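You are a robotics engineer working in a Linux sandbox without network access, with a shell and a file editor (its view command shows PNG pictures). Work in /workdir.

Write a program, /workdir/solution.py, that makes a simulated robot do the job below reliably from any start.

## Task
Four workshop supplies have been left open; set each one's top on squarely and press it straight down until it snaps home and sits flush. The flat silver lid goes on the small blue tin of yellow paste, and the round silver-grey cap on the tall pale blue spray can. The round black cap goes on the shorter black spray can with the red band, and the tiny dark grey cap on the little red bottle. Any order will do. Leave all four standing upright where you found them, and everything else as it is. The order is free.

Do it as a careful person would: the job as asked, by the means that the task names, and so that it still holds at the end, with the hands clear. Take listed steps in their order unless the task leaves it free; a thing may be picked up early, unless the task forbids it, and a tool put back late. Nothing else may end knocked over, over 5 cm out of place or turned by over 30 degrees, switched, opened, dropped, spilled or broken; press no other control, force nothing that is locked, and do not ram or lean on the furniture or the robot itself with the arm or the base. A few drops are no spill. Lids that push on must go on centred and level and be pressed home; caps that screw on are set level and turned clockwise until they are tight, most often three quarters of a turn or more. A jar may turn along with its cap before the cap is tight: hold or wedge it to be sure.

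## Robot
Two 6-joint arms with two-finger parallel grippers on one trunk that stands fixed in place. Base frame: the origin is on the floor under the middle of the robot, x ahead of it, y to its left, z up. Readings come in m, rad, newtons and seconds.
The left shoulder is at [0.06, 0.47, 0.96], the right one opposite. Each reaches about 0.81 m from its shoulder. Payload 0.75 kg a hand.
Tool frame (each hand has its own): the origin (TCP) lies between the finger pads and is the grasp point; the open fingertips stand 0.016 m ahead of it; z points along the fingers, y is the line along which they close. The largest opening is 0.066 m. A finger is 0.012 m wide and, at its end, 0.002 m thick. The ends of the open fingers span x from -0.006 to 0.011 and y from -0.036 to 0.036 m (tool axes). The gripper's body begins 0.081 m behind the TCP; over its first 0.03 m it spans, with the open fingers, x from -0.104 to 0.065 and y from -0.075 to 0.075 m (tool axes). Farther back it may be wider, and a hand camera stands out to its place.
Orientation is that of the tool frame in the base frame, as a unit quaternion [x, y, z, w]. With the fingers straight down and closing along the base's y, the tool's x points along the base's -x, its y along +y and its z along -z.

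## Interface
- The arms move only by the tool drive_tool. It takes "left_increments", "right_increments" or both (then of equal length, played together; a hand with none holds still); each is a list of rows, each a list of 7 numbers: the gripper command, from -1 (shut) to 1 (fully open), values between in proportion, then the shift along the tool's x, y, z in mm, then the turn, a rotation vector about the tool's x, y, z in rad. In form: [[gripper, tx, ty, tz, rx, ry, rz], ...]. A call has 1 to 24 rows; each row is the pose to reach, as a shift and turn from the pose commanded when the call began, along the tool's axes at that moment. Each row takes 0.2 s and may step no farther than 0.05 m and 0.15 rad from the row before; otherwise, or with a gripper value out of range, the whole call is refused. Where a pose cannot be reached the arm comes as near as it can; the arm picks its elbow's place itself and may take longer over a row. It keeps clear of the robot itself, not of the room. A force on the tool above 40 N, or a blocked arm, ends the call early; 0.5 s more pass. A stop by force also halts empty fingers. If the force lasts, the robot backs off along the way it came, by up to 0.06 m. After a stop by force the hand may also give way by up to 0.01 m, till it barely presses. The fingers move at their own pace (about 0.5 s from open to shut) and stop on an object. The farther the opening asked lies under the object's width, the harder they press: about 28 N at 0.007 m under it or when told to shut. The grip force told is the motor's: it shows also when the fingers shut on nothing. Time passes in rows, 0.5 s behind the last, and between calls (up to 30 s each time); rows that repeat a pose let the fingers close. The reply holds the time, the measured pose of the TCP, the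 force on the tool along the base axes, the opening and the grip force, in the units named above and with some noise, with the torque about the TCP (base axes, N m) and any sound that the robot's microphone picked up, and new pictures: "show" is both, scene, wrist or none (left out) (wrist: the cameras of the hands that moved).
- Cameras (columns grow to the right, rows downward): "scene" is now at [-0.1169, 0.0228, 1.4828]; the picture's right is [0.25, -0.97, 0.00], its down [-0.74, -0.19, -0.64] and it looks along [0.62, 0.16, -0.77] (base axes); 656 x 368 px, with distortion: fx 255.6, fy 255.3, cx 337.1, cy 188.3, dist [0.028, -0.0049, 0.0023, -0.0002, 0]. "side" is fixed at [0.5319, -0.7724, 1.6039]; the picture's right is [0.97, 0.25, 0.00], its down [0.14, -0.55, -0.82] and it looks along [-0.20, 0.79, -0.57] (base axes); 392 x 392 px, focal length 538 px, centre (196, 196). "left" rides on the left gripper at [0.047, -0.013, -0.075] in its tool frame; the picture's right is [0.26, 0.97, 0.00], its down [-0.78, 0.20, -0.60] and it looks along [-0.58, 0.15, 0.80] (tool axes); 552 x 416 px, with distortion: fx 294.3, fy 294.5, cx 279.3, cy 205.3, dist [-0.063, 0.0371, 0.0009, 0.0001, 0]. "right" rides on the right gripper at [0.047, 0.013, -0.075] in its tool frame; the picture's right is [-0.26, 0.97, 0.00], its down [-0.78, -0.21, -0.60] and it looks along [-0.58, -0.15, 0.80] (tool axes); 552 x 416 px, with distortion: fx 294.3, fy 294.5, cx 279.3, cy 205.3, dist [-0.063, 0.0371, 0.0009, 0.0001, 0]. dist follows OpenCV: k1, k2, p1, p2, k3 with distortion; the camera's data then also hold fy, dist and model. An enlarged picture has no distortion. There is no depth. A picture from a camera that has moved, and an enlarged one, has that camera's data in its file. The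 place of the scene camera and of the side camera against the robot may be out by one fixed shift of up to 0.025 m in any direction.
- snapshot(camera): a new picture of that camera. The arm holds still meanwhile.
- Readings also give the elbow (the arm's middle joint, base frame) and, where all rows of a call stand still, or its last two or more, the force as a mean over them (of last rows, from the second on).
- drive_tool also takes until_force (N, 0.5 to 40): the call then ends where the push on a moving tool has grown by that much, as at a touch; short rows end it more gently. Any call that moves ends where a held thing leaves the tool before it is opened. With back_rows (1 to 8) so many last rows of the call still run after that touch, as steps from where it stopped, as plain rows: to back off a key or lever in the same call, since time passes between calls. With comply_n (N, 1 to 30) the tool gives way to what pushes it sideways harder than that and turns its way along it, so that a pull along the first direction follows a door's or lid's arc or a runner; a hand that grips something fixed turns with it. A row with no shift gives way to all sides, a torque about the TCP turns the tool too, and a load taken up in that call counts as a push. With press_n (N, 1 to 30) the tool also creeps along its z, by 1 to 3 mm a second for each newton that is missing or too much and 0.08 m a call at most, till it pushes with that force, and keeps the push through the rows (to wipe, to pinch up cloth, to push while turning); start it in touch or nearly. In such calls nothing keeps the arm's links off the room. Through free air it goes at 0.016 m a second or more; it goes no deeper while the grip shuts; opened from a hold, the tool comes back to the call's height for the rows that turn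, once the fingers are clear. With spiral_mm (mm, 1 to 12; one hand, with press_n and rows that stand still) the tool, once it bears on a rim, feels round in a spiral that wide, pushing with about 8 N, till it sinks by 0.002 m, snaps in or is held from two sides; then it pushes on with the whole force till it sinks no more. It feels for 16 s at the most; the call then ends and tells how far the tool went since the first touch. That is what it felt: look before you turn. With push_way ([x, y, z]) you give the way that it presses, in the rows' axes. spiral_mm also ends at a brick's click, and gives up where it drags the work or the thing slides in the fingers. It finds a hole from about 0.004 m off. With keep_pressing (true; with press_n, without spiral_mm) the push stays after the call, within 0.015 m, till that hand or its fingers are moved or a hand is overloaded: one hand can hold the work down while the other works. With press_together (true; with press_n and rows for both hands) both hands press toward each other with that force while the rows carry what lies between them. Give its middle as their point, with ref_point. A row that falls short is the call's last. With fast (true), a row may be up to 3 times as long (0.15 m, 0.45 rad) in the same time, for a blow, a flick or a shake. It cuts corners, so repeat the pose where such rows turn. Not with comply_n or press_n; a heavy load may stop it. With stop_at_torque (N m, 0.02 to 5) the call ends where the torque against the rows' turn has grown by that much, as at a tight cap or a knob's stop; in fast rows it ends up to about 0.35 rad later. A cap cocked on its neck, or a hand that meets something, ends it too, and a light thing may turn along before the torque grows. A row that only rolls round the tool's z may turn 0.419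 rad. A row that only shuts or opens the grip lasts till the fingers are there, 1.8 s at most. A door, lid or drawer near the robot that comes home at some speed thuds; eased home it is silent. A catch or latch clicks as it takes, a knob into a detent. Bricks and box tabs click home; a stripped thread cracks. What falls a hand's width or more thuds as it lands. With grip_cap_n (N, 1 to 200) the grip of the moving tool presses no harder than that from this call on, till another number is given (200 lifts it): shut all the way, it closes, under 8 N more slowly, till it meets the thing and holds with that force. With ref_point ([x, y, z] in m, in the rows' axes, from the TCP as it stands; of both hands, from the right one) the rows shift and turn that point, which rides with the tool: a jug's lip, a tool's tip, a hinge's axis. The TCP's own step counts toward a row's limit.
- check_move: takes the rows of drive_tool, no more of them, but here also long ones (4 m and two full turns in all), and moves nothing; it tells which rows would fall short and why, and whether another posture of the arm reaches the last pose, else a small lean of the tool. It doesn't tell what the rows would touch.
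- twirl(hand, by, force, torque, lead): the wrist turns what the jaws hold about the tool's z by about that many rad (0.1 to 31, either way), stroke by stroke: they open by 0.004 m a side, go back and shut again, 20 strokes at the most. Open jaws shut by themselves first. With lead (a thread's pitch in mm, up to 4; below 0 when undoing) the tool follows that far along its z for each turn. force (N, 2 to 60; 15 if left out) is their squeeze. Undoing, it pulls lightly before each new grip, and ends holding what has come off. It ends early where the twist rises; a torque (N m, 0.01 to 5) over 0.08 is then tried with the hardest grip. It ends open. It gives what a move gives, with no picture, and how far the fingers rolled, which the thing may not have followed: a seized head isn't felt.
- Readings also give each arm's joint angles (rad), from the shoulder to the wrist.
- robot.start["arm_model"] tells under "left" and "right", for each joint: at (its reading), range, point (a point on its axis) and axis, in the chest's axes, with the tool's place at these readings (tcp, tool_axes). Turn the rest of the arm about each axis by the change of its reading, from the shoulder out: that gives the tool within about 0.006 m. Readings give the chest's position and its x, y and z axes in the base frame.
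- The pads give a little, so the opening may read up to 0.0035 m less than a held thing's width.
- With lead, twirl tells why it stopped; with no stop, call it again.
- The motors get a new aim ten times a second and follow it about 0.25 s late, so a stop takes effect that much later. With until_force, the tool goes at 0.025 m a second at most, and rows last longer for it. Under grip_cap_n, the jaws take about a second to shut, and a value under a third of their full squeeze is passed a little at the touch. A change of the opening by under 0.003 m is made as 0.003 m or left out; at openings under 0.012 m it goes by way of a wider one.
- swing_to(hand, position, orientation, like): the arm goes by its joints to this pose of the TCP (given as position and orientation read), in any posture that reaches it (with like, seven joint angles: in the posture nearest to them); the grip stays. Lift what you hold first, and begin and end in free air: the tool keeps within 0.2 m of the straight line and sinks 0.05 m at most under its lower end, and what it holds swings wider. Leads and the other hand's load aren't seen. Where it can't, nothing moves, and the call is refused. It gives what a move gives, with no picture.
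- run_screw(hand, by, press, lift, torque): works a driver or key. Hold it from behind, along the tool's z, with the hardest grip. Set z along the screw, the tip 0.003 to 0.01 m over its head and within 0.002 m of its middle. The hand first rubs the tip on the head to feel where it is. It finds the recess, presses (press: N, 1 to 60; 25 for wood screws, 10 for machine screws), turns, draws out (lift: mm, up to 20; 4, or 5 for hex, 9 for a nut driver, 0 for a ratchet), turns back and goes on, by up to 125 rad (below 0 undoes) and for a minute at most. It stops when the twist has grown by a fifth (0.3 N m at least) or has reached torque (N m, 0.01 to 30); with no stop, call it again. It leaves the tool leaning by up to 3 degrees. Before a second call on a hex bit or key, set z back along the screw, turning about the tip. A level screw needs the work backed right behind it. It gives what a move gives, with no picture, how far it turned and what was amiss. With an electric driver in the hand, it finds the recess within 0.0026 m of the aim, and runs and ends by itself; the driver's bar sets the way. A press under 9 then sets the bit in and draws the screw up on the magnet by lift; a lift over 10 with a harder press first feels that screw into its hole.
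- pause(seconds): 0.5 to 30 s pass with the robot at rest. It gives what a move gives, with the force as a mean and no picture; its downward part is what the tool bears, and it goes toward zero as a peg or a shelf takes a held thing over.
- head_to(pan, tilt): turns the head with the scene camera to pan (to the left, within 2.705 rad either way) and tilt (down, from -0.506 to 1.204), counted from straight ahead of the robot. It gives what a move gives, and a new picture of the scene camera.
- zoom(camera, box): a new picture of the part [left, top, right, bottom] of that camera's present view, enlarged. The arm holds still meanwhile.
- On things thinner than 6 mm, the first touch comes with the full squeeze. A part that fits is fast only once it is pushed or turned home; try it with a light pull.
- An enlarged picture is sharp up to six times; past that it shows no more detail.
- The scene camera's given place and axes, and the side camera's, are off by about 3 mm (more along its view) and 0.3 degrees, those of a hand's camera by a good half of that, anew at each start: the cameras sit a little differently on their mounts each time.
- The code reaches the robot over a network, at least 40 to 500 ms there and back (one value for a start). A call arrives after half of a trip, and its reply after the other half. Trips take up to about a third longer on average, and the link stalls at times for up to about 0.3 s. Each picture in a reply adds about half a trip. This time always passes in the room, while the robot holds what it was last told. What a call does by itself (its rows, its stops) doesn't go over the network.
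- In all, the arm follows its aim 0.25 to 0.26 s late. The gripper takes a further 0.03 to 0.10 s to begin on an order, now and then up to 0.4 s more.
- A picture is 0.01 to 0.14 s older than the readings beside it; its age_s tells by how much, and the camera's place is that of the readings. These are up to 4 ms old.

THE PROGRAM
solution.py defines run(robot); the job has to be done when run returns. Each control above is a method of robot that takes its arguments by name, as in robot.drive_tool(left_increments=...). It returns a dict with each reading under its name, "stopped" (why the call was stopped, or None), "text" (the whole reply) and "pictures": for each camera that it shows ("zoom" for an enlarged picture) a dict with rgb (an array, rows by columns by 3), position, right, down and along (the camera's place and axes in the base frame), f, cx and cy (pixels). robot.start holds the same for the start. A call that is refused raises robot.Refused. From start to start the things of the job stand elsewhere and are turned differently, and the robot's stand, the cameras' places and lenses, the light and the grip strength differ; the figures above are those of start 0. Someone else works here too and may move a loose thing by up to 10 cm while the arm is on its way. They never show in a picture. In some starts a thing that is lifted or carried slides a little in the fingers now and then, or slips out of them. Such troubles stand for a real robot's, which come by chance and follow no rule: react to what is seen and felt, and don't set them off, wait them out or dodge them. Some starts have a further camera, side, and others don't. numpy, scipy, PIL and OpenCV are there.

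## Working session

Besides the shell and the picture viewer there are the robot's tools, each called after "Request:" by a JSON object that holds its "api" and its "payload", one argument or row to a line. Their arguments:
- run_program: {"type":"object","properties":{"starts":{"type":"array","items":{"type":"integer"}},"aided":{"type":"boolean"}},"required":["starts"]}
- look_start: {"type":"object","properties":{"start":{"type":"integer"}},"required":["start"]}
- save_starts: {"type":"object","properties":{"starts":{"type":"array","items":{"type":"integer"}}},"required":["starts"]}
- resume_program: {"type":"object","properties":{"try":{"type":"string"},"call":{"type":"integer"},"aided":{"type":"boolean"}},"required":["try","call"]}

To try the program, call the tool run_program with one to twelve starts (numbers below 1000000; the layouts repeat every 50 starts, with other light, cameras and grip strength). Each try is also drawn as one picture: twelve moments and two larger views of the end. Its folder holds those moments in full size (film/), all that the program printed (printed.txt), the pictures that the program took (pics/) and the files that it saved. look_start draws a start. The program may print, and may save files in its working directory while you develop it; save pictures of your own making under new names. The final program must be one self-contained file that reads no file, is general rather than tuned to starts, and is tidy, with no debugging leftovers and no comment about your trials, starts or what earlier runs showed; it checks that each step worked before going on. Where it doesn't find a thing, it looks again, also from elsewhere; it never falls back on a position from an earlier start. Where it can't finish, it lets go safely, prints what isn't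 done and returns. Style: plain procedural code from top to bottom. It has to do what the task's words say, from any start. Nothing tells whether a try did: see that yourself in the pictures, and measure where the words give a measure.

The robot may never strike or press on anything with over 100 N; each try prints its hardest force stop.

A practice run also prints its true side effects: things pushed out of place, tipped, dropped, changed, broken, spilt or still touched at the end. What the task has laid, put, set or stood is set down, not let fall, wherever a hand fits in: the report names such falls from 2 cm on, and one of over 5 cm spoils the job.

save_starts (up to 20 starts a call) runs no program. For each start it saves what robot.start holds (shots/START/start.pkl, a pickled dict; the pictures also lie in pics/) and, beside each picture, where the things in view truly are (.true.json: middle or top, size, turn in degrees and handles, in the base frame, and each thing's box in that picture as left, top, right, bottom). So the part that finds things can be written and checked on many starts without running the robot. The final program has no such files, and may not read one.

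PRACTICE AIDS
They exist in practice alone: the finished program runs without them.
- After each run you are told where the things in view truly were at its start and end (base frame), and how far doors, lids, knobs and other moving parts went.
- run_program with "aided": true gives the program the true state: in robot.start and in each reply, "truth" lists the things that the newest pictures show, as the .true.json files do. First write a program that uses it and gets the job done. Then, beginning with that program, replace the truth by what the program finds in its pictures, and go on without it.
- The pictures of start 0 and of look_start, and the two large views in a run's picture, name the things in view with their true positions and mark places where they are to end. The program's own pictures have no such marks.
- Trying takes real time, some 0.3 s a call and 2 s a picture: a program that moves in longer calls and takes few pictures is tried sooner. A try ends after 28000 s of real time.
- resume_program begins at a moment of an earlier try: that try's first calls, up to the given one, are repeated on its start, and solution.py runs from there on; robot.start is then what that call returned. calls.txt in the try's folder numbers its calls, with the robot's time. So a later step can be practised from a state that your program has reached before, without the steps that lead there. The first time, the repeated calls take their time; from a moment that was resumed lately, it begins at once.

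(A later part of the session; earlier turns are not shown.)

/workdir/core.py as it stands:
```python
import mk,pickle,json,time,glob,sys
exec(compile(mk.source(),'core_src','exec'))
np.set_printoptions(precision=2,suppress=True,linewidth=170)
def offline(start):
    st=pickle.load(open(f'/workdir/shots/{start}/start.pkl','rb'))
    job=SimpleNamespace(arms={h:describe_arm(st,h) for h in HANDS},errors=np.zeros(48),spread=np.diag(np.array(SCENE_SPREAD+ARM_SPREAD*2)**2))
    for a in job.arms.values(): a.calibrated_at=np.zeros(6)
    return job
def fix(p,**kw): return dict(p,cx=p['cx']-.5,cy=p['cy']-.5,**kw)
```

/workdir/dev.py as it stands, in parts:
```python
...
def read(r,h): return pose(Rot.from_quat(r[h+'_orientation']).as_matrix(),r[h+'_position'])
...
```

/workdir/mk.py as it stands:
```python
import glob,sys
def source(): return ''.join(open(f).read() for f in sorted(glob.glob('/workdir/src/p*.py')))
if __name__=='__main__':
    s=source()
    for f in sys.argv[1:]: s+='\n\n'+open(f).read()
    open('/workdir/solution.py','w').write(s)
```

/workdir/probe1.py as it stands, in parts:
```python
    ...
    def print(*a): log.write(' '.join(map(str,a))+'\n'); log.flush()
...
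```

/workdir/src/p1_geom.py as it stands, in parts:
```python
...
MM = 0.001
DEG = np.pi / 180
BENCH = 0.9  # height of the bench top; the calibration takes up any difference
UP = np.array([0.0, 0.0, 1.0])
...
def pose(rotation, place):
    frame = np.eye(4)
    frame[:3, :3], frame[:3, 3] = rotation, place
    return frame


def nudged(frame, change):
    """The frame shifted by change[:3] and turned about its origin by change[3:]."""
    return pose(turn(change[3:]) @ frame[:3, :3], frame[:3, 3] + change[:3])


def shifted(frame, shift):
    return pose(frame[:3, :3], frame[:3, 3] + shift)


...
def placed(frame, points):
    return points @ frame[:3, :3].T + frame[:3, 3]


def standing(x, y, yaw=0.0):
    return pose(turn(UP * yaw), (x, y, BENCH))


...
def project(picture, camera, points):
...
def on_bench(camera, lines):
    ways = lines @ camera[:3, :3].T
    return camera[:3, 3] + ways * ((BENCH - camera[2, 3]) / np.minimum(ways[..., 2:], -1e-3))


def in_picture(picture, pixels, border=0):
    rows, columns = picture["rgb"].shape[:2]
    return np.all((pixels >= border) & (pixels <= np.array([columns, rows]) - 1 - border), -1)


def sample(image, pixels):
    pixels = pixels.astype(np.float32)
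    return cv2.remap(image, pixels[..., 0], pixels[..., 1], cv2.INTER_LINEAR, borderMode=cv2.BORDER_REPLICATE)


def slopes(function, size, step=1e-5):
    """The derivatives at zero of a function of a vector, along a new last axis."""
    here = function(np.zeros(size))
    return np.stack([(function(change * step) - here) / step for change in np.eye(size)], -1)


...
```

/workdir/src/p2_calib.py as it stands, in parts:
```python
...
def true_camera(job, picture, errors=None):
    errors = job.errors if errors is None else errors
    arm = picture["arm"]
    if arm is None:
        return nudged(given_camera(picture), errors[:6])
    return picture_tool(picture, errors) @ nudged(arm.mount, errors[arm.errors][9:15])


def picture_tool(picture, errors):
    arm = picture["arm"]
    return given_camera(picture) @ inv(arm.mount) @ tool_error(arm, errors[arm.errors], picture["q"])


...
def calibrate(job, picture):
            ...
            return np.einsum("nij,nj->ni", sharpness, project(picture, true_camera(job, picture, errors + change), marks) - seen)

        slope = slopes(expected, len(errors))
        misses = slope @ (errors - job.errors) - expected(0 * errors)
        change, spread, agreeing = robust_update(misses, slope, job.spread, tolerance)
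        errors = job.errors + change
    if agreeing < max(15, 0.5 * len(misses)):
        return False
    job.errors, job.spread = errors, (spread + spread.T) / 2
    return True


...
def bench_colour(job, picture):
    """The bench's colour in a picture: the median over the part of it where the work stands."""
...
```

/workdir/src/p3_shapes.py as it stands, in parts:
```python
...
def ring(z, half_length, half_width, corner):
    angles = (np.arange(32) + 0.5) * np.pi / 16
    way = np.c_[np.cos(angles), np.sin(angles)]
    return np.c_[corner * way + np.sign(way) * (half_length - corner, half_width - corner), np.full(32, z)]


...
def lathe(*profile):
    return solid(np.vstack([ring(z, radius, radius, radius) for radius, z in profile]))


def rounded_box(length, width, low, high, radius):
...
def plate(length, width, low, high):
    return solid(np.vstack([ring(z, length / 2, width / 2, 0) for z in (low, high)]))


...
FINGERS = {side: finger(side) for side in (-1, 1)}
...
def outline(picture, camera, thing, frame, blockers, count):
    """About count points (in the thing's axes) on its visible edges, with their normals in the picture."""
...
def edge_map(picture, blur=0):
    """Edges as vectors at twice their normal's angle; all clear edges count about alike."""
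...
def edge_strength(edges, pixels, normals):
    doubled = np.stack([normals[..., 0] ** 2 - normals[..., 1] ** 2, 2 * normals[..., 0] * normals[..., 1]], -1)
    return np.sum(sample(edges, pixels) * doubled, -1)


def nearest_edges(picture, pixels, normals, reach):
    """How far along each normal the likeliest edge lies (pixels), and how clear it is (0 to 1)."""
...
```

```bash
cd /workdir; grep -c True runs/012*/log.txt; cat runs/012_start7/log.txt; cat > t15.py <<'EOF'
from core import *
ims=[]
for d in sorted(glob.glob('runs/01[12]_*')):
    job,pics=pickle.load(open(d+'/job.pkl','rb')); im=job.survey['rgb'][:,:,::-1]
    w=im.shape[1]; im=cv2.resize(im[60:700,w//2-800:w//2+700],None,fx=.55,fy=.55,interpolation=cv2.INTER_AREA); cv2.putText(im,d[5:],(4,16),0,.6,(0,255,255)); ims.append(im)
cv2.imwrite('v/a.png',np.vstack([np.hstack(ims[r*2:r*2+2]) for r in range(6)]))
EOF
python3 t15.py
```

```text
runs/012_start10/log.txt:10
runs/012_start18/log.txt:10
runs/012_start19/log.txt:10
runs/012_start2/log.txt:10
runs/012_start23/log.txt:10
runs/012_start28/log.txt:10
runs/012_start3/log.txt:10
runs/012_start5/log.txt:10
runs/012_start7/log.txt:10
runs/012_start9/log.txt:10
left [-2.3  0.9  2.3  0.  -5.2 -0.3]
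right [-28.6  -1.    4.   18.   -4.5 -18.4]
left True [-1.4 -3.6 -0.3] [-1.3  0.5  0.6] scene [ -2.5 -17.4 -12. ] lead [ 4.5  2.3  6.  -7.6 -3.6  2. ] [-1.  1. -1.  1.  1.  1.]
left True [1.1 0.8 0.9] [ 0.1 -0.2  0.2] scene [ -4.2 -15.8 -10.3] lead [-1.8  2.6  5.5  0.4 -3.4  0.2] [ 1.  1. -1. -1. -1. -1.]
left True [ 0.2 -0.2 -1.1] [-0.  0. -0.] scene [ -4.  -14.9 -10.8] lead [ 7.1 -1.8  1.1 -2.5  1.1  3.3] [-1. -1.  1.  1.  1. -1.]
left True [0.5 0.8 0.1] [-0.2 -0.   0. ] scene [ -5.  -15.1 -10.2] lead [ 1.8  4.7  3.5 -4.9 -1.4 11.3] [ 1.  1. -1. -1. -1.  1.]
left True [0.4 0.3 0.5] [-0.1 -0.2  0.1] scene [ -5.8 -15.5  -9. ] lead [  7.3  -5.7   8.3 -10.7  -7.3  -1.5] [-1.  1. -1.  1. -1. -1.]
right True [-8.6 -1.3 -2.6] [ 0.5  3.7 -2.5] scene [ -6.  -12.2 -11.5] lead [ 11.3   7.3  -3.4 -12.2  -1.    5.4] [ 1.  1. -1. -1.  1. -1.]
right True [-2.1 -0.2  1. ] [-0.1  0.   0.2] scene [ -7.5 -10.8 -12. ] lead [ 13.5  -1.4   0.6 -16.8  -3.    4.6] [-1.  1. -1.  1. -1.  1.]
right True [ 0.7 -1.2 -0.3] [ 0.1  0.1 -0.1] scene [ -8.4 -11.2 -11.1] lead [ 8.9 11.  -4.6 -7.5  7.2  7.8] [ 1. -1.  1. -1.  1.  1.]
right True [ 1.3 -0.3  0.5] [ 0.2 -0.3 -0. ] scene [ -8.6 -11.3 -10.9] lead [ 10.6   1.6   1.7 -10.9  -3.1   3.3] [-1.  1. -1.  1. -1. -1.]
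right True [ 1.3 -1.4  2.9] [ 0.  -0.2 -0.1] scene [ -9.1 -11.7 -10.6] lead [ 0.6 -7.9 -4.1 -4.6  6.4  1.5] [ 1.  1. -1. -1. -1.  1.]
```

View /workdir/v/a.png

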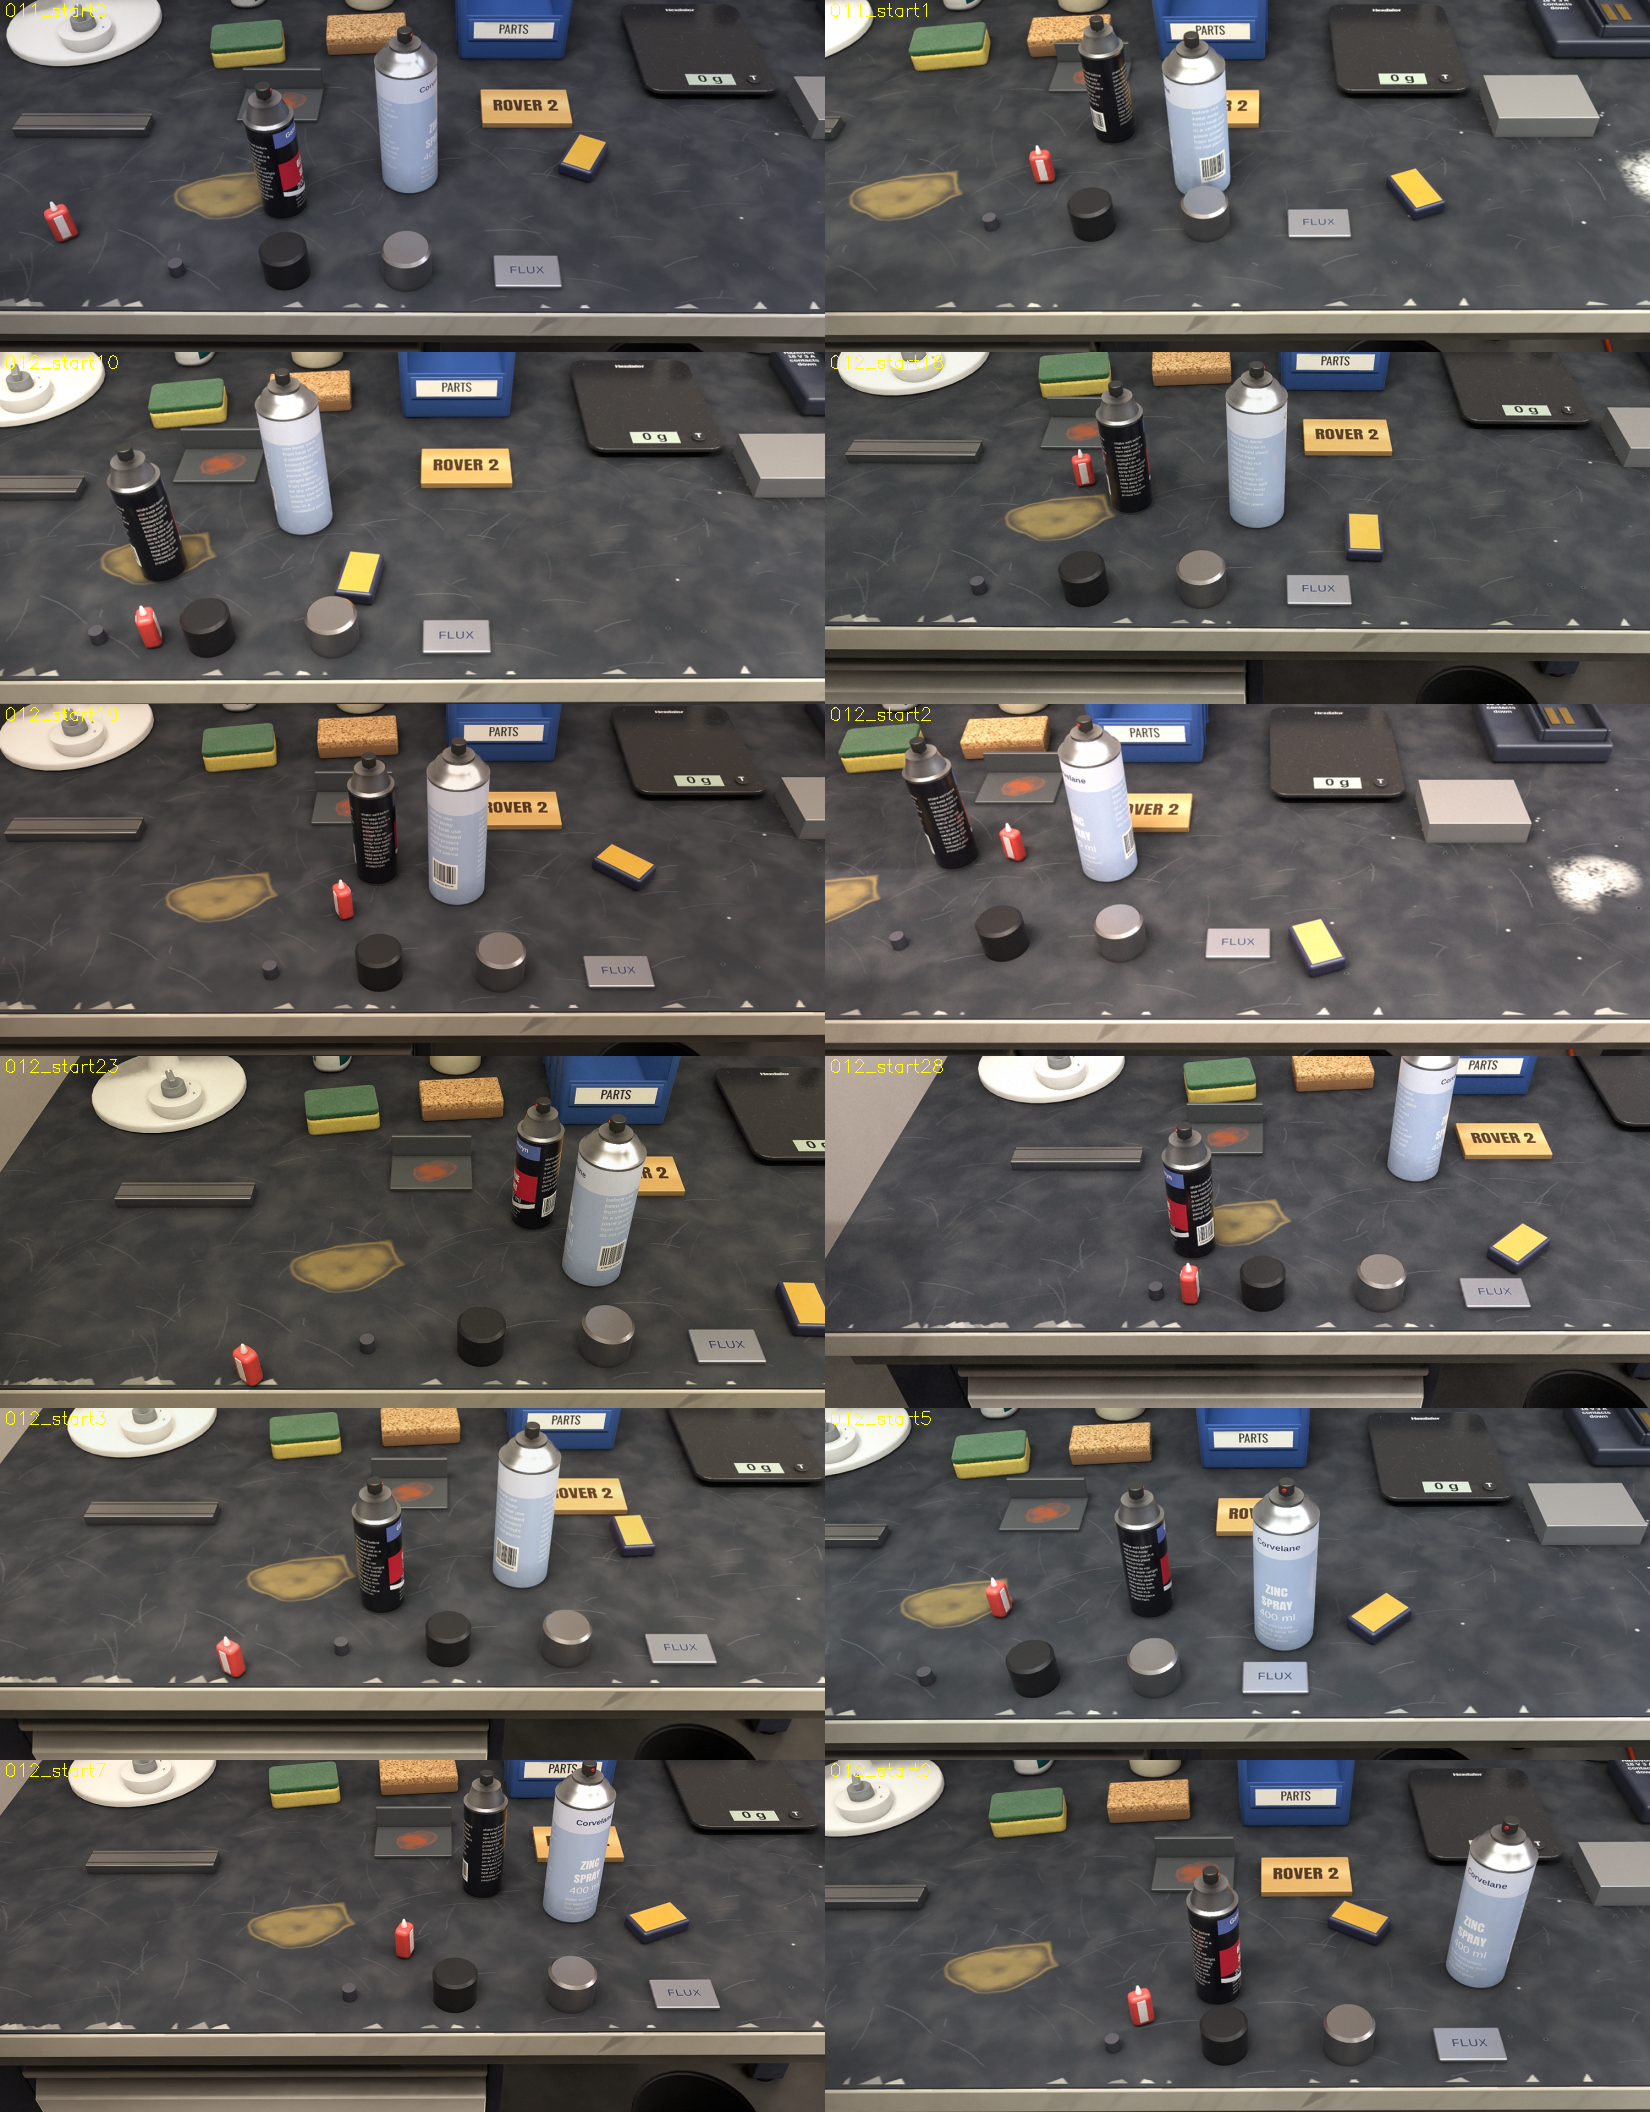

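```bash
cd /workdir; sed -i 's/, cv2.INTER_LINEAR, borderMode=cv2.BORDER_REPLICATE)/, cv2.INTER_LINEAR)/' src/p1_geom.py
cat > src/p4_find.py <<'EOF'


def fit(job, picture, thing, frame, blockers, pivot, spread, reaches=(5, 3, 2, 1.5, 1.5)):
    """Move a frame till the thing's edges lie on the picture's: (frame, share of its edges that agree).

    The spread tells how far it may shift along and turn about the axes of the pivot."""
    camera, change, relative = true_camera(job, picture), np.zeros(6), inv(pivot) @ frame
    for reach in reaches:
        points, normals = outline(picture, camera, thing, frame, blockers, 300)
        if len(points) < 40:
            return frame, 0.0

        def across(more):
            moved = pivot @ nudged(np.eye(4), change + more) @ relative
            return np.sum(project(picture, camera, placed(moved, points)) * normals, 1)

        offsets, clear = nearest_edges(picture, project(picture, camera, placed(frame, points)), normals, reach)
        slope, step, trust = slopes(across, 6), np.zeros(6), 1 / np.square(spread)
        for width in reach * np.array([2, 1, 0.7, 0.6, 0.6]):
            weighted = slope.T * clear / (1 + ((offsets - slope @ step) / width) ** 2) ** 2 / 20
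            step = np.linalg.solve(weighted @ slope + np.diag(trust), weighted @ offsets - trust * change)
        change = change + step
        frame = pivot @ nudged(np.eye(4), change) @ relative
    return frame, np.mean(clear * np.exp(-0.5 * ((offsets - slope @ step) / 1.2) ** 2))


def pixels_per_metre(job, picture, place):
    return picture["f"] / norm(place - true_camera(job, picture)[:3, 3])


def scan(job, picture, thing, frame, shifts, blockers):
    """How well the thing's outline matches the picture at each shift from the frame."""
    camera = true_camera(job, picture)
    points, normals = outline(picture, camera, thing, frame, blockers, 100)
    if len(points) < 20:
        return np.zeros(len(shifts))
    edges = edge_map(picture, int(np.clip(pixels_per_metre(job, picture, frame[:3, 3]) * 0.8 * MM, 2, 6)))
    pixels = project(picture, camera, placed(frame, points) + shifts[:, None])
    return np.clip(edge_strength(edges, pixels, normals), -0.5, 2).mean(1)


def right_colour(job, picture, thing, spots):
    """At which spots on the bench the picture has the colour that the thing would give it."""
    if "tints" not in picture:
        picture["tints"] = np.log((cv2.blur(picture["rgb"], (9, 9)).astype(np.float32) + 5) / bench_colour(job, picture))
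    pixels = project(picture, true_camera(job, picture), spots + UP * thing.tint_height)
    red, green, blue = sample(picture["tints"], pixels[None])[0].T
    return in_picture(picture, pixels) & thing.tint(red, green, blue)


def blockers_of(job, picture, thing):
    """The parts that may stand between the camera and the thing, each with its frame."""
    parts = [(part, other.frame) for other in job.things.values() for part in other.parts
             if other is not thing and other.frame is not None]
    if picture["arm"]:
        tool = picture_tool(picture, job.errors)
        parts += [(FINGERS[side], shifted(tool, tool[:3, 1] * side * picture["gap"] / 2)) for side in (-1, 1)]
    return parts


STANDING_SPREAD = np.array([10 * MM, 10 * MM, 1 * MM, 0.1 * DEG, 0.1 * DEG, 10 * DEG])


def search(job, picture, thing, low, high):
    """The best place for the thing standing on the bench within a rectangle: (frame, share of edges that agree)."""
    blockers, found, cell = blockers_of(job, picture, thing), [], 50 * MM
    for x, y in itertools.product(np.arange(low[0], high[0], cell), np.arange(low[1], high[1], cell)):
        spots = np.stack(np.meshgrid(np.arange(x, min(x + cell, high[0]), 1.5 * MM),
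                                     np.arange(y, min(y + cell, high[1]), 1.5 * MM), BENCH), -1).reshape(-1, 3)
        spots = spots[right_colour(job, picture, thing, spots)]
        if len(spots):
            frames = [standing(*spots.mean(0)[:2], yaw) for yaw in np.arange(thing.yaws) * np.pi / thing.yaws]
            scores = np.array([scan(job, picture, thing, frame, spots - frame[:3, 3], blockers) for frame in frames])
            yaw, spot = np.unravel_index(scores.argmax(), scores.shape)
            found.append((scores.max(), pose(frames[yaw][:3, :3], spots[spot])))
    fits = [fit(job, picture, thing, frame, blockers, frame, STANDING_SPREAD)
            for _, frame in sorted(found, key=lambda entry: -entry[0])[:6]]
    job.dbg=[(round(float(s),2),round(float(f[1]),2),(f[0][:2,3]*1000).round()) for (s,_),f in zip(sorted(found, key=lambda entry: -entry[0]),fits)]
    return max(fits, key=lambda entry: entry[1], default=(None, 0.0))


def describe_things():
    """The four supplies and their tops, large ones first; lengths in mm."""
    def thing(name, parts, yaws, tint_height, tint):
        points = np.vstack([part.points for part in parts])
        return name, SimpleNamespace(name=name, parts=parts, yaws=yaws, tint_height=tint_height * MM, tint=tint,
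                                     radius=norm(points[:, :2], axis=1).max(), height=points[:, 2].max(), frame=None)

    def button(top):
        return lathe((7.4, top - 11.3), (7.4, top - 1), (6.4, top))

    return dict([
        thing("blue can", [lathe((32, 0), (32, 153.4)), lathe((32, 153.4), (32, 156), (25.8, 166), (16.4, 174)),
                           lathe((16.4, 174), (16.4, 177)), button(192)],
              1, 75, lambda r, g, b: (g > 0.3) & (b > r - 0.15)),
        thing("black can", [lathe((25, 0), (25, 123.8), (21.1, 125.9)), lathe((21.1, 125.9), (16.1, 144)), button(159)],
              1, 75, lambda r, g, b: g < 9),
        thing("tin", [rounded_box(64, 40, 0, 16.7, 4), plate(56, 32, 16.7, 17)],
              30, 17, lambda r, g, b: (g > 0.3) & (g > b + 0.3)),
        thing("bottle", [rounded_box(22, 16, 0, 40.2, 5), lathe((3.55, 40.2), (1.3, 50))],
              10, 32, lambda r, g, b: (r > 0.2) & (r > g + 0.15)),
        thing("silver cap", [lathe((25, 0), (25, 35), (22, 38))], 1, 38, lambda r, g, b: g > 0.15),
        thing("black cap", [lathe((23, 0), (23, 35), (20.1, 38))], 1, 38, lambda r, g, b: g < 0.35),
        thing("lid", [rounded_box(65.3, 41.3, 0, 5.2, 2.1)],
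              30, 5, lambda r, g, b: (g > 0.25) & (np.abs(r - b) < 0.3)),
        thing("tiny cap", [lathe((8, 0), (7, 14))], 1, 14, lambda r, g, b: (g < 0.7) & (np.abs(r - b) < 0.3))])
EOF
cat > truth.py <<'EOF'
import json,numpy as np
NAMES={'flux tin':'tin','zinc spray can':'blue can','glue activator can':'black can','threadlock bottle':'bottle','zinc spray can cap':'silver cap','glue activator can cap':'black cap','flux tin lid':'lid','threadlock cap':'tiny cap'}
def truth(s):
    th={}
    for c in ['scene','side','left','right']:
        try: j=json.load(open(f'/workdir/shots/{s%50}/pics/000_{c}.true.json'))
        except: continue
        for t in j['things']:
            if t['name'] in NAMES: th[NAMES[t['name']]]=np.r_[t['centre'][:2],t['yaw']]
    row={'lid':0,'silver cap':.12,'black cap':.24,'tiny cap':.35}
    if s%50==3: th['lid']=np.array([.45,-.259,-90])
    k=[n for n in row if n in th][0]
    for n in row: th.setdefault(n,th[k]+[0,row[n]-row[k],0])
    return th
EOF
cat > t16.py <<'EOF'
from core import *
from truth import truth
for d in sorted(glob.glob('runs/01[12]_*'))[int(sys.argv[1])::2]:
    job,pics=pickle.load(open(d+'/job.pkl','rb')); job.things=describe_things(); tr=truth(int(d.split('start')[1])); print(d)
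    for n,th in job.things.items():
        t=time.time(); f,s=search(job,job.survey,th,(.3,-.6),(.8,.6)); th.frame=f
        other=[x for x in job.dbg if norm(x[2]-f[:2,3]*1000)>8]
        px=project(job.survey,true_camera(job,job.survey),f[:3,3]+UP*th.tint_height)
        print('  ',n.ljust(10),'%.2f'%s,(f[:3,3]-np.r_[tr[n][:2],.9])/MM,'yaw %.1f'%((np.arctan2(f[1,0],f[0,0])/DEG-tr[n][2]+90)%180-90) if th.yaws>1 else '','scan',job.dbg[0][0],'other',max([x[0] for x in other],default=0),max([x[1] for x in other],default=0),'%.1fs'%(time.time()-t),sample(job.survey['tints'],px[None,None])[0,0])
EOF
export OMP_NUM_THREADS=1; python3 t16.py 0 > /tmp/a.txt & python3 t16.py 1 > /tmp/b.txt; wait; cat /tmp/a.txt /tmp/b.txt | grep -v runs | sort -s -k1,2 | sort -s -k1,1 | cut -c4-
```

```text
black can  0.64 [  32.76 -129.24    0.04]  scan 1.46 other 1.46 0.63 1.5s [0.76 0.83 0.91]
black can  0.66 [  72.87 -142.66    0.01]  scan 1.72 other 1.72 0.58 1.3s [0.85 0.86 0.93]
black can  0.65 [-3.12  5.65 -0.04]  scan 1.52 other 1.28 0.64 1.3s [-0.01 -0.03 -0.07]
black can  0.70 [ 1.88 -1.29 -0.16]  scan 1.56 other 0.77 0.62 1.4s [-1.2  -1.17 -1.11]
black can  0.67 [-1.84  0.64 -0.09]  scan 1.46 other 1.29 0.66 1.4s [-1.4  -1.45 -1.35]
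black can  0.65 [-6.15 -3.1  -0.1 ]  scan 1.42 other 1.28 0.32 1.5s [-0.28 -0.32 -0.33]
black can  0.61 [-101.31 -105.42    0.01]  scan 1.42 other 1.4 0.61 1.5s [0.79 0.84 0.91]
black can  0.66 [ 0.31 -0.86 -0.1 ]  scan 1.6 other 0.65 0.26 1.4s [-0.01 -0.05 -0.06]
black can  0.59 [ -18.93 -193.68   -0.02]  scan 1.45 other 1.45 0.58 1.4s [0.74 0.82 0.89]
black can  0.59 [-3.39  2.18 -0.1 ]  scan 1.32 other 1.13 0.34 1.4s [-0.59 -0.78 -0.75]
black can  0.62 [-5.05 -2.93 -0.09]  scan 1.56 other 1.33 0.32 1.4s [-0.03 -0.07 -0.11]
black can  0.66 [ 0.18 -4.06 -0.07]  scan 1.48 other 0.91 0.6 1.5s [-1.41 -1.43 -1.27]
black cap  0.83 [-6.17  0.61  0.11]  scan 1.77 other 1.09 0.37 1.6s [-0.25 -0.28 -0.3 ]
black cap  0.84 [0.24 4.95 0.06]  scan 1.81 other 1.15 0.46 1.6s [-0.18 -0.25 -0.28]
black cap  0.84 [-3.85  4.78  0.08]  scan 1.75 other 1.39 0.56 1.4s [-0.17 -0.21 -0.25]
black cap  0.82 [ 1.97 -0.48  0.11]  scan 1.74 other 1.38 0.38 1.4s [-0.18 -0.24 -0.27]
black cap  0.83 [-2.08  0.36  0.11]  scan 1.85 other 1.67 0.39 1.5s [-0.21 -0.25 -0.28]
black cap  0.86 [-5.83 -1.8   0.03]  scan 1.8 other 1.25 0.27 1.6s [-0.19 -0.24 -0.29]
black cap  0.84 [-2.88  1.47  0.08]  scan 1.76 other 1.01 0.37 1.6s [-0.22 -0.26 -0.3 ]
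black cap  0.87 [-0.48 -0.49  0.08]  scan 1.79 other 1.34 0.0 1.5s [-0.25 -0.3  -0.35]
black cap  0.81 [ 2.54 -4.11  0.13]  scan 1.72 other 1.16 0.46 1.5s [-0.24 -0.3  -0.35]
black cap  0.84 [-2.62  1.76 -0.01]  scan 1.82 other 1.24 0.0 1.4s [-0.2  -0.26 -0.29]
black cap  0.89 [-4.54 -2.89  0.02]  scan 1.81 other 1.53 0.0 1.5s [-0.17 -0.22 -0.27]
black cap  0.73 [-0.33 -3.7   0.07]  scan 1.68 other 1.68 0.0 1.5s [-0.23 -0.28 -0.31]
blue can   0.69 [-3.67  0.5  -0.18]  scan 1.71 other 0.78 0.32 0.5s [0.77 0.84 0.93]
blue can   0.60 [ 2.42  7.06 -0.16]  scan 1.55 other 0.84 0.33 0.4s [0.83 0.86 0.93]
blue can   0.66 [-1.45  5.26 -0.18]  scan 1.65 other 0.9 0.38 0.4s [0.8  0.86 0.92]
blue can   0.61 [ 2.76 -1.24 -0.14]  scan 1.67 other 0.81 0.34 0.4s [0.75 0.82 0.9 ]
blue can   0.65 [-0.05  0.14 -0.12]  scan 1.71 other 0.73 0.32 0.4s [0.78 0.84 0.91]
blue can   0.60 [-5.72 -3.1  -0.16]  scan 1.44 other 1.1 0.41 0.4s [0.76 0.82 0.91]
blue can   0.67 [-0.32  1.86 -0.16]  scan 1.63 other 0.88 0.31 0.5s [0.8  0.86 0.94]
blue can   0.72 [ 0.99 -0.97 -0.19]  scan 1.73 other 0.8 0.35 0.4s [0.77 0.83 0.92]
blue can   0.71 [ 4.97 -5.05 -0.21]  scan 1.72 other 0.92 0.36 0.4s [0.77 0.84 0.9 ]
blue can   0.66 [-0.25  3.87 -0.16]  scan 1.67 other 1.07 0.39 0.4s [0.8  0.86 0.94]
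blue can   0.60 [-4.21 -2.55 -0.17]  scan 1.69 other 0.77 0.34 0.4s [0.74 0.8  0.88]
blue can   0.66 [-0.42 -4.63 -0.08]  scan 1.71 other 0.76 0.35 0.4s [0.74 0.81 0.88]
bottle     0.73 [-3.84 -3.17 -0.05] yaw -0.7 scan 1.58 other 1.57 0.37 0.8s [1.13 0.54 0.44]
bottle     0.78 [-1.83  0.23 -0.06] yaw -7.0 scan 1.82 other 1.79 0.25 0.5s [1.03 0.64 0.57]
bottle     0.79 [ 4.47 -4.69 -0.04] yaw -4.2 scan 1.77 other 0.62 0.32 0.6s [0.89 0.51 0.42]
bottle     0.79 [ 0.55 -3.76 -0.07] yaw 6.1 scan 1.78 other 1.71 0.49 0.8s [1.18 0.64 0.53]
bottle     0.80 [ 0.65 -0.66 -0.06] yaw -0.2 scan 1.67 other 0.87 0.34 0.7s [1.1  0.6  0.51]
bottle     0.81 [-2.18  2.2  -0.07] yaw -4.8 scan 1.7 other 0.83 0.43 0.7s [1.08 0.6  0.52]
bottle     0.82 [-5.44  1.54 -0.05] yaw -1.0 scan 1.8 other 1.01 0.45 0.9s [1.18 0.59 0.49]
bottle     0.83 [ 3.74 -0.55 -0.08] yaw -4.1 scan 1.84 other 1.45 0.21 0.8s [1.24 0.55 0.45]
bottle     0.84 [-2.11  1.6  -0.02] yaw 2.2 scan 1.8 other 1.8 0.27 0.7s [1.07 0.58 0.48]
bottle     0.85 [-4.83 -2.17 -0.04] yaw 3.2 scan 1.79 other 1.01 0.48 0.7s [1.16 0.57 0.46]
bottle     0.86 [ 0.63  5.33 -0.03] yaw 0.2 scan 1.83 other 0.98 0.47 0.7s [1.06 0.68 0.61]
bottle     0.88 [-2.98  5.35 -0.04] yaw 0.3 scan 1.69 other 0.76 0.43 0.7s [1.18 0.66 0.55]
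lid        0.64 [ 0.72 -4.08 -0.14] yaw -0.3 scan 1.98 other 1.98 0.0 9.2s [0.59 0.62 0.68]
lid        0.65 [ 1.24 -0.46 -0.11] yaw 0.1 scan 1.96 other 1.5 0.61 9.5s [0.62 0.62 0.65]
lid        0.66 [ 325.41 -160.29   -0.02] yaw 0.1 scan 1.84 other 1.84 0.65 9.9s [0.82 0.88 0.73]
lid        0.66 [ 1.36 -0.83 -0.06] yaw -0.2 scan 1.94 other 1.57 0.65 9.9s [0.67 0.66 0.7 ]
lid        0.67 [ 321.61 -269.82   -0.05] yaw -0.4 scan 1.93 other 1.93 0.66 10.3s [0.86 0.9  0.76]
lid        0.71 [227.32 430.25  -0.11] yaw 0.5 scan 1.82 other 1.82 0.68 11.3s [0.36 0.3  0.23]
lid        0.72 [ 330.53 -257.93   -0.03] yaw 0.3 scan 1.93 other 1.93 0.67 9.2s [0.89 0.91 0.8 ]
lid        0.73 [ 319.88 -236.02   -0.07] yaw -0.3 scan 1.92 other 1.92 0.64 10.0s [0.86 0.88 0.76]
lid        0.74 [236.52 536.34  -0.02] yaw -0.3 scan 1.8 other 1.8 0.64 10.0s [0.33 0.29 0.21]
lid        0.75 [ 260.71 -124.98   -0.03] yaw -0.0 scan 1.94 other 1.94 0.67 10.0s [0.9  0.95 0.82]
lid        0.77 [ 279.92 -128.63   -0.03] yaw -0.6 scan 1.96 other 1.96 0.67 9.8s [0.88 0.93 0.87]
lid        0.97 [270.15  37.62   0.02] yaw 89.7 scan 1.91 other 1.91 0.77 10.0s [0.74 0.8  0.91]
silver cap 0.76 [-5.86  0.43 -0.04]  scan 1.62 other 1.52 0.0 0.6s [0.62 0.56 0.52]
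silver cap 0.78 [ 1.45  5.1  -0.07]  scan 1.93 other 1.93 0.0 0.6s [0.62 0.54 0.47]
silver cap 0.80 [-2.94  4.64 -0.08]  scan 1.74 other 1.35 0.0 0.5s [0.58 0.51 0.43]
silver cap 0.78 [ 1.78 -0.44 -0.12]  scan 1.65 other 1.49 0.0 0.6s [0.6  0.56 0.53]
silver cap 0.81 [-1.38  0.11 -0.07]  scan 1.73 other 1.43 0.0 0.5s [0.55 0.49 0.41]
silver cap 0.80 [-6.39 -1.57 -0.12]  scan 1.74 other 1.43 0.0 0.6s [0.59 0.53 0.5 ]
silver cap 0.78 [-2.16  1.44 -0.04]  scan 1.6 other 1.45 0.42 0.6s [0.61 0.61 0.65]
silver cap 0.81 [-0.58 -0.54 -0.08]  scan 1.72 other 1.43 0.33 0.6s [0.59 0.5  0.41]
silver cap 0.79 [ 1.63 -4.52  0.01]  scan 1.65 other 1.28 0.42 0.5s [0.65 0.63 0.6 ]
silver cap 0.76 [-1.28  2.04 -0.12]  scan 1.66 other 1.21 0.0 0.7s [0.62 0.54 0.45]
silver cap 0.77 [-4.61 -2.51 -0.14]  scan 1.67 other 1.03 0.28 0.6s [0.64 0.57 0.49]
silver cap 0.79 [-0.65 -3.7  -0.12]  scan 1.72 other 1.36 0.16 0.6s [0.54 0.46 0.36]
tin        0.62 [-0.07 -5.05  0.04] yaw -0.3 scan 1.72 other 1.25 0.44 1.5s [0.89 0.93 0.45]
tin        0.63 [-5.74 -2.2  -0.02] yaw -0.6 scan 1.86 other 1.29 0.4 1.6s [1.13 0.93 0.13]
tin        0.66 [-0.16  3.04 -0.01] yaw 0.4 scan 1.81 other 1.03 0.42 1.4s [1.08 0.98 0.28]
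tin        0.67 [ 0.78 -0.41 -0.04] yaw 0.0 scan 1.76 other 1.31 0.58 1.5s [1.23 1.02 0.19]
tin        0.67 [-0.94  0.4   0.02] yaw -0.2 scan 1.69 other 1.02 0.48 1.4s [1.03 0.92 0.28]
tin        0.68 [1.68 5.67 0.01] yaw -0.0 scan 1.57 other 1.22 0.43 1.5s [1.07 0.97 0.2 ]
tin        0.68 [-7.44 -2.08 -0.03] yaw -0.4 scan 1.88 other 1.07 0.56 1.2s [1.17 0.94 0.06]
tin        0.70 [-5.54 -0.01  0.01] yaw -0.6 scan 1.65 other 1.21 0.44 1.9s [ 1.17  0.91 -0.  ]
tin        0.70 [-0.98 -4.61  0.02] yaw -0.1 scan 1.71 other 1.3 0.5 2.0s [ 1.14  0.88 -0.09]
tin        0.71 [-1.12  0.89  0.09] yaw 0.7 scan 1.78 other 1.29 0.42 1.5s [ 1.1   0.92 -0.02]
tin        0.71 [-1.08 -0.92 -0.01] yaw -0.2 scan 1.55 other 1.1 0.44 1.6s [1.14 0.96 0.2 ]
tin        0.72 [-2.2   5.23  0.05] yaw 0.6 scan 1.78 other 1.34 0.47 1.8s [ 1.15  0.91 -0.01]
tiny cap   0.91 [-6.01  0.85  0.  ]  scan 1.69 other 1.22 0.45 1.5s [0.34 0.3  0.33]
tiny cap   0.91 [-0.43  4.94 -0.02]  scan 1.83 other 1.83 0.41 1.4s [0.28 0.23 0.25]
tiny cap   0.90 [-4.3   4.86 -0.01]  scan 1.94 other 1.94 0.0 1.5s [0.37 0.34 0.35]
tiny cap   0.96 [ 27.34 -96.17  -0.01]  scan 1.93 other 1.93 0.87 1.4s [-0.18 -0.22 -0.27]
tiny cap   0.89 [-2.27  0.41 -0.04]  scan 1.95 other 1.95 0.45 1.7s [0.32 0.28 0.3 ]
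tiny cap   0.91 [-4.86 -1.98 -0.02]  scan 1.91 other 1.91 0.43 1.6s [0.32 0.27 0.29]
tiny cap   0.84 [-3.13  1.65 -0.01]  scan 1.63 other 1.07 0.48 1.6s [0.31 0.27 0.28]
tiny cap   0.93 [ 0.05 -0.3  -0.01]  scan 1.75 other 1.61 0.3 1.6s [0.28 0.24 0.26]
tiny cap   0.88 [ 3.61 -3.67  0.02]  scan 1.66 other 0.99 0.83 1.5s [0.28 0.23 0.23]
tiny cap   0.90 [-3.42  1.46 -0.02]  scan 1.67 other 1.67 0.0 1.5s [0.25 0.19 0.21]
tiny cap   0.93 [-4.12 -3.07 -0.03]  scan 1.75 other 1.7 0.0 1.5s [0.26 0.22 0.23]
tiny cap   0.85 [ 0.43 -3.73 -0.  ]  scan 1.65 other 1.65 0.32 1.4s [0.37 0.33 0.34]
```

```bash
cd /workdir; python3 - <<'EOF'
s=open('src/p4_find.py').read()
a=s.index("def right_colour"); b=s.index("def blockers_of")
s=s[:a]+'''def likeness(job, picture, thing, points):
    """How far the picture has the thing's own colour at these points (0 to 1)."""
    if "tints" not in picture:
        picture["tints"] = np.log((cv2.blur(picture["rgb"], (7, 7)).astype(np.float32) + 5) / bench_colour(job, picture))
    pixels = project(picture, true_camera(job, picture), points)
    red, green, blue = sample(picture["tints"], pixels[None])[0].T
    return in_picture(picture, pixels) * np.clip(0.5 + np.min(thing.tint(red, green, blue), 0) / 0.3, 0, 1)


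'''+s[b:]
a=s.index("def search(")
s=s[:a]+'''def search(job, picture, thing, low, high):
    """The best place for the thing standing on the bench within a rectangle: (frame, score from 0 to 1)."""
    blockers, found, cell = blockers_of(job, picture, thing), [], 50 * MM
    for x, y in itertools.product(np.arange(low[0], high[0], cell), np.arange(low[1], high[1], cell)):
        spots = np.stack(np.meshgrid(np.arange(x, min(x + cell, high[0]), 1.5 * MM),
                                     np.arange(y, min(y + cell, high[1]), 1.5 * MM), BENCH), -1).reshape(-1, 3)
        spots = spots[np.mean([likeness(job, picture, thing, spots + point) for point in thing.swatch[::7]], 0) > 0.4]
        if len(spots):
            frames = [standing(*spots.mean(0)[:2], yaw) for yaw in np.arange(thing.yaws) * np.pi / thing.yaws]
            scores = np.array([scan(job, picture, thing, frame, spots - frame[:3, 3], blockers) for frame in frames])
            yaw, spot = np.unravel_index(scores.argmax(), scores.shape)
            found.append((scores.max(), pose(frames[yaw][:3, :3], spots[spot])))
    best, camera = (None, 0.0), true_camera(job, picture)
    job.dbg=[]
    for _, frame in sorted(found, key=lambda entry: -entry[0])[:8]:
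        frame, score = fit(job, picture, thing, frame, blockers, frame, STANDING_SPREAD)
        visible, whole = (len(outline(picture, camera, thing, frame, parts, 100)[0]) for parts in (blockers, []))
        score *= np.sqrt(visible / max(whole, 40) * likeness(job, picture, thing, placed(frame, thing.swatch)).mean())
        job.dbg.append((round(float(_),2),round(float(score),2),(frame[:2,3]*1000).round()))
        if score > best[1]:
            best = frame, score
    return best


def describe_things():
    """The four supplies and their tops, large ones first; lengths in mm.

    A tint lists what is positive where a picture has the thing's colour, from the logarithms
    of red, green and blue against the bench's."""
    def thing(name, parts, yaws, swatch_height, tint):
        points = np.vstack([part.points for part in parts])
        size = points.max(0)
        swatch = np.vstack([ring(swatch_height * MM, 1, 1, 1)[::2] * (*share * size[:2], 1) for share in (0.75, 0.4)])
        return name, SimpleNamespace(name=name, parts=parts, yaws=yaws, swatch=swatch, tint=tint,
                                     width=2 * size[1], height=size[2], frame=None)

    def button(top):
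        return lathe((7.4, top - 11.3), (7.4, top - 1), (6.4, top))

    return dict([
        thing("blue can", [lathe((32, 0), (32, 153.4)), lathe((32, 153.4), (32, 156), (25.8, 166), (16.4, 174)),
                           lathe((16.4, 174), (16.4, 177)), button(192)],
              1, 120, lambda r, g, b: (g - 0.35, b - r + 0.25)),
        thing("black can", [lathe((25, 0), (25, 123.8), (21.1, 125.9)), lathe((21.1, 125.9), (16.1, 144)), button(159)],
              1, 90, lambda r, g, b: (0.45 - np.minimum(r, g),)),
        thing("tin", [rounded_box(64, 40, 0, 16.7, 4), plate(56, 32, 16.7, 17)],
              30, 17, lambda r, g, b: (g - 0.4, g - b - 0.25)),
        thing("bottle", [rounded_box(22, 16, 0, 40.2, 5), lathe((3.55, 40.2), (1.3, 50))],
              10, 36, lambda r, g, b: (r - 0.3, r - g - 0.1)),
        thing("silver cap", [lathe((25, 0), (25, 35), (22, 38))], 1, 38, lambda r, g, b: (g - 0.2,)),
        thing("black cap", [lathe((23, 0), (23, 35), (20.1, 38))], 1, 38, lambda r, g, b: (0.25 - g,)),
        thing("lid", [rounded_box(65.3, 41.3, 0, 5.2, 2.1)], 30, 5, lambda r, g, b: (g - 0.35, 0.4 - np.abs(r - b))),
        thing("tiny cap", [lathe((8, 0), (7, 14))], 1, 14, lambda r, g, b: (0.75 - g, g + 0.15, 0.4 - np.abs(r - b)))])
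'''
open('src/p4_find.py','w').write(s)
s=open('src/p2_calib.py').read()
s=s.replace("""    job.errors, job.spread = errors, (spread + spread.T) / 2
""","""    before, after = true_camera(job, survey), true_camera(job, survey, errors)
    for thing in job.things.values():
        if thing.frame is not None:
            foot = np.r_[thing.frame[:2, 3], BENCH]
            thing.frame = shifted(thing.frame, on_bench(after, placed(inv(before), foot)) - foot)
    job.errors, job.spread = errors, (spread + spread.T) / 2
""")
open('src/p2_calib.py','w').write(s)
EOF
cat > t16.py <<'EOF'
from core import *
from truth import truth
for d in sorted(glob.glob('runs/01[12]_*'))[int(sys.argv[1])::2]:
    job,pics=pickle.load(open(d+'/job.pkl','rb')); job.things=describe_things(); tr=truth(int(d.split('start')[1])); o=d[9:].ljust(8); t=time.time()
    for n,th in job.things.items():
        f,s=search(job,job.survey,th,(.3,-.6),(.8,.6)); th.frame=f
        other=[x for x in job.dbg if norm(x[2]-f[:2,3]*1000)>8]
        o+=' | %s %.2f/%.2f%s'%(n[:7],s,max([x[1] for x in other],default=0),' BAD' if norm(f[:2,3]-tr[n][:2])>.01 else '')
    print(o,'%.0fs'%(time.time()-t))
EOF
export OMP_NUM_THREADS=1; python3 t16.py 0 > /tmp/a.txt & python3 t16.py 1 > /tmp/b.txt; wait; cat /tmp/a.txt /tmp/b.txt
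```

```text
start0   | blue ca 0.69/0.28 | black c 0.63/0.34 | tin 0.70/0.43 | bottle 0.82/0.43 | silver  0.76/0.00 | black c 0.83/0.23 | lid 0.65/0.59 | tiny ca 0.91/0.43 17s
start10  | blue ca 0.60/0.28 | black c 0.58/0.33 | tin 0.68/0.42 | bottle 0.82/0.37 | silver  0.78/0.00 | black c 0.84/0.25 | lid 0.67/0.64 | tiny ca 0.91/0.28 16s
start19  | blue ca 0.66/0.26 | black c 0.65/0.37 | tin 0.72/0.46 | bottle 0.85/0.42 | silver  0.80/0.00 | black c 0.84/0.33 | lid 0.65/0.58 | tiny ca 0.90/0.00 17s
start23  | blue ca 0.61/0.29 | black c 0.69/0.29 | tin 0.67/0.57 | bottle 0.81/0.43 | silver  0.78/0.10 | black c 0.82/0.23 | lid 0.58/0.00 | tiny ca 0.87/0.17 18s
start3   | blue ca 0.65/0.29 | black c 0.67/0.28 | tin 0.67/0.39 | bottle 0.75/0.20 | silver  0.81/0.05 | black c 0.83/0.23 | lid 0.65/0.55 | tiny ca 0.89/0.27 16s
start7   | blue ca 0.60/0.40 | black c 0.65/0.28 | tin 0.68/0.33 | bottle 0.83/0.48 | silver  0.80/0.00 | black c 0.86/0.29 | lid 0.60/0.59 BAD | tiny ca 0.91/0.35 15s
start1   | blue ca 0.67/0.29 | black c 0.61/0.40 | tin 0.71/0.41 | bottle 0.80/0.39 | silver  0.78/0.26 | black c 0.84/0.31 | lid 0.67/0.66 | tiny ca 0.84/0.28 17s
start18  | blue ca 0.72/0.28 | black c 0.66/0.26 | tin 0.71/0.40 | bottle 0.79/0.29 | silver  0.81/0.28 | black c 0.87/0.00 | lid 0.65/0.58 | tiny ca 0.93/0.25 16s
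start2   | blue ca 0.71/0.30 | black c 0.58/0.39 | tin 0.62/0.40 | bottle 0.76/0.22 | silver  0.79/0.00 | black c 0.81/0.30 | lid 0.67/0.65 | tiny ca 0.88/0.28 16s
start28  | blue ca 0.66/0.34 | black c 0.59/0.29 | tin 0.66/0.40 | bottle 0.81/0.18 | silver  0.76/0.26 | black c 0.84/0.10 | lid 0.61/0.59 BAD | tiny ca 0.90/0.22 19s
start5   | blue ca 0.60/0.25 | black c 0.62/0.32 | tin 0.63/0.39 | bottle 0.72/0.36 | silver  0.77/0.28 | black c 0.89/0.00 | lid 0.64/0.64 BAD | tiny ca 0.93/0.29 16s
start9   | blue ca 0.66/0.23 | black c 0.62/0.36 | tin 0.70/0.49 | bottle 0.77/0.45 | silver  0.79/0.33 | black c 0.73/0.00 | lid 0.64/0.00 | tiny ca 0.85/0.29 16s
```

```bash
cd /workdir; cat > viz.py <<'EOF'
def crop_draw(job,p,items,half=70,k=3,bl=None,centre=None):
    cam=true_camera(job,p); th,f=items[0]
    c=project(p,cam,placed(f,np.array([0,0,th.height/2]))) if centre is None else centre
    M=np.array([[k,0,k*(half-c[0])],[0,k,k*(half*.75-c[1])]],float)
    im=cv2.warpAffine(p['rgb'][:,:,::-1],M,(int(2*half*k),int(1.5*half*k)),flags=cv2.INTER_CUBIC); im=(255*(im/255.)**.75).astype(np.uint8)
    for th,f in items:
        pts,n=outline(p,cam,th,f,blockers_of(job,p,th) if bl is None else bl,160); px=project(p,cam,placed(f,pts))
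        if not len(px): continue
        d,cl=nearest_edges(p,px,n,1.5)
        for (u,v),g in zip(px@M[:,:2].T+M[:,2],cl*np.exp(-.5*(d/1.2)**2)): cv2.circle(im,(int(u*16),int(v*16)),16,(0,int(255*g),int(255*(1-g))),-1,cv2.LINE_AA,4)
    return im
def grid(ims,cols,out='/workdir/v/a.png'):
    ims=list(ims)
    while len(ims)%cols: ims.append(ims[0]*0)
    cv2.imwrite(out,np.vstack([np.hstack(ims[r*cols:r*cols+cols]) for r in range(len(ims)//cols)]))
EOF
cat > t17.py <<'EOF'
from core import *
from truth import truth
exec(open('viz.py').read())
ims=[]
for s in (7,28,23):
    d=glob.glob(f'runs/01[12]_start{s}')[0]
    job,pics=pickle.load(open(d+'/job.pkl','rb')); job.things=describe_things(); tr=truth(s)
    for n in ('lid','tin'):
        th=job.things[n]; f,sc=search(job,job.survey,th,tr[n][:2]-.02,tr[n][:2]+.02); ims.append(crop_draw(job,job.survey,[(th,f)]))
    for n in ('lid','tin'):
        th=job.things[n]; f,sc=search(job,job.survey,th,(.66,-.6),(.8,.6)); ims.append(crop_draw(job,job.survey,[(th,f)])); print(sc,likeness(job,job.survey,th,placed(f,th.swatch)).mean())
grid(ims,4)
EOF
python3 t17.py
```

```text
0.5998575865855372 0.77592653
0.4095536188482559 0.9804569
0.6093438908675186 0.79610276
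0.40845383898439186 0.878229
0.5842803209290586 0.76646477
0.5965722627687083 0.96285665
```

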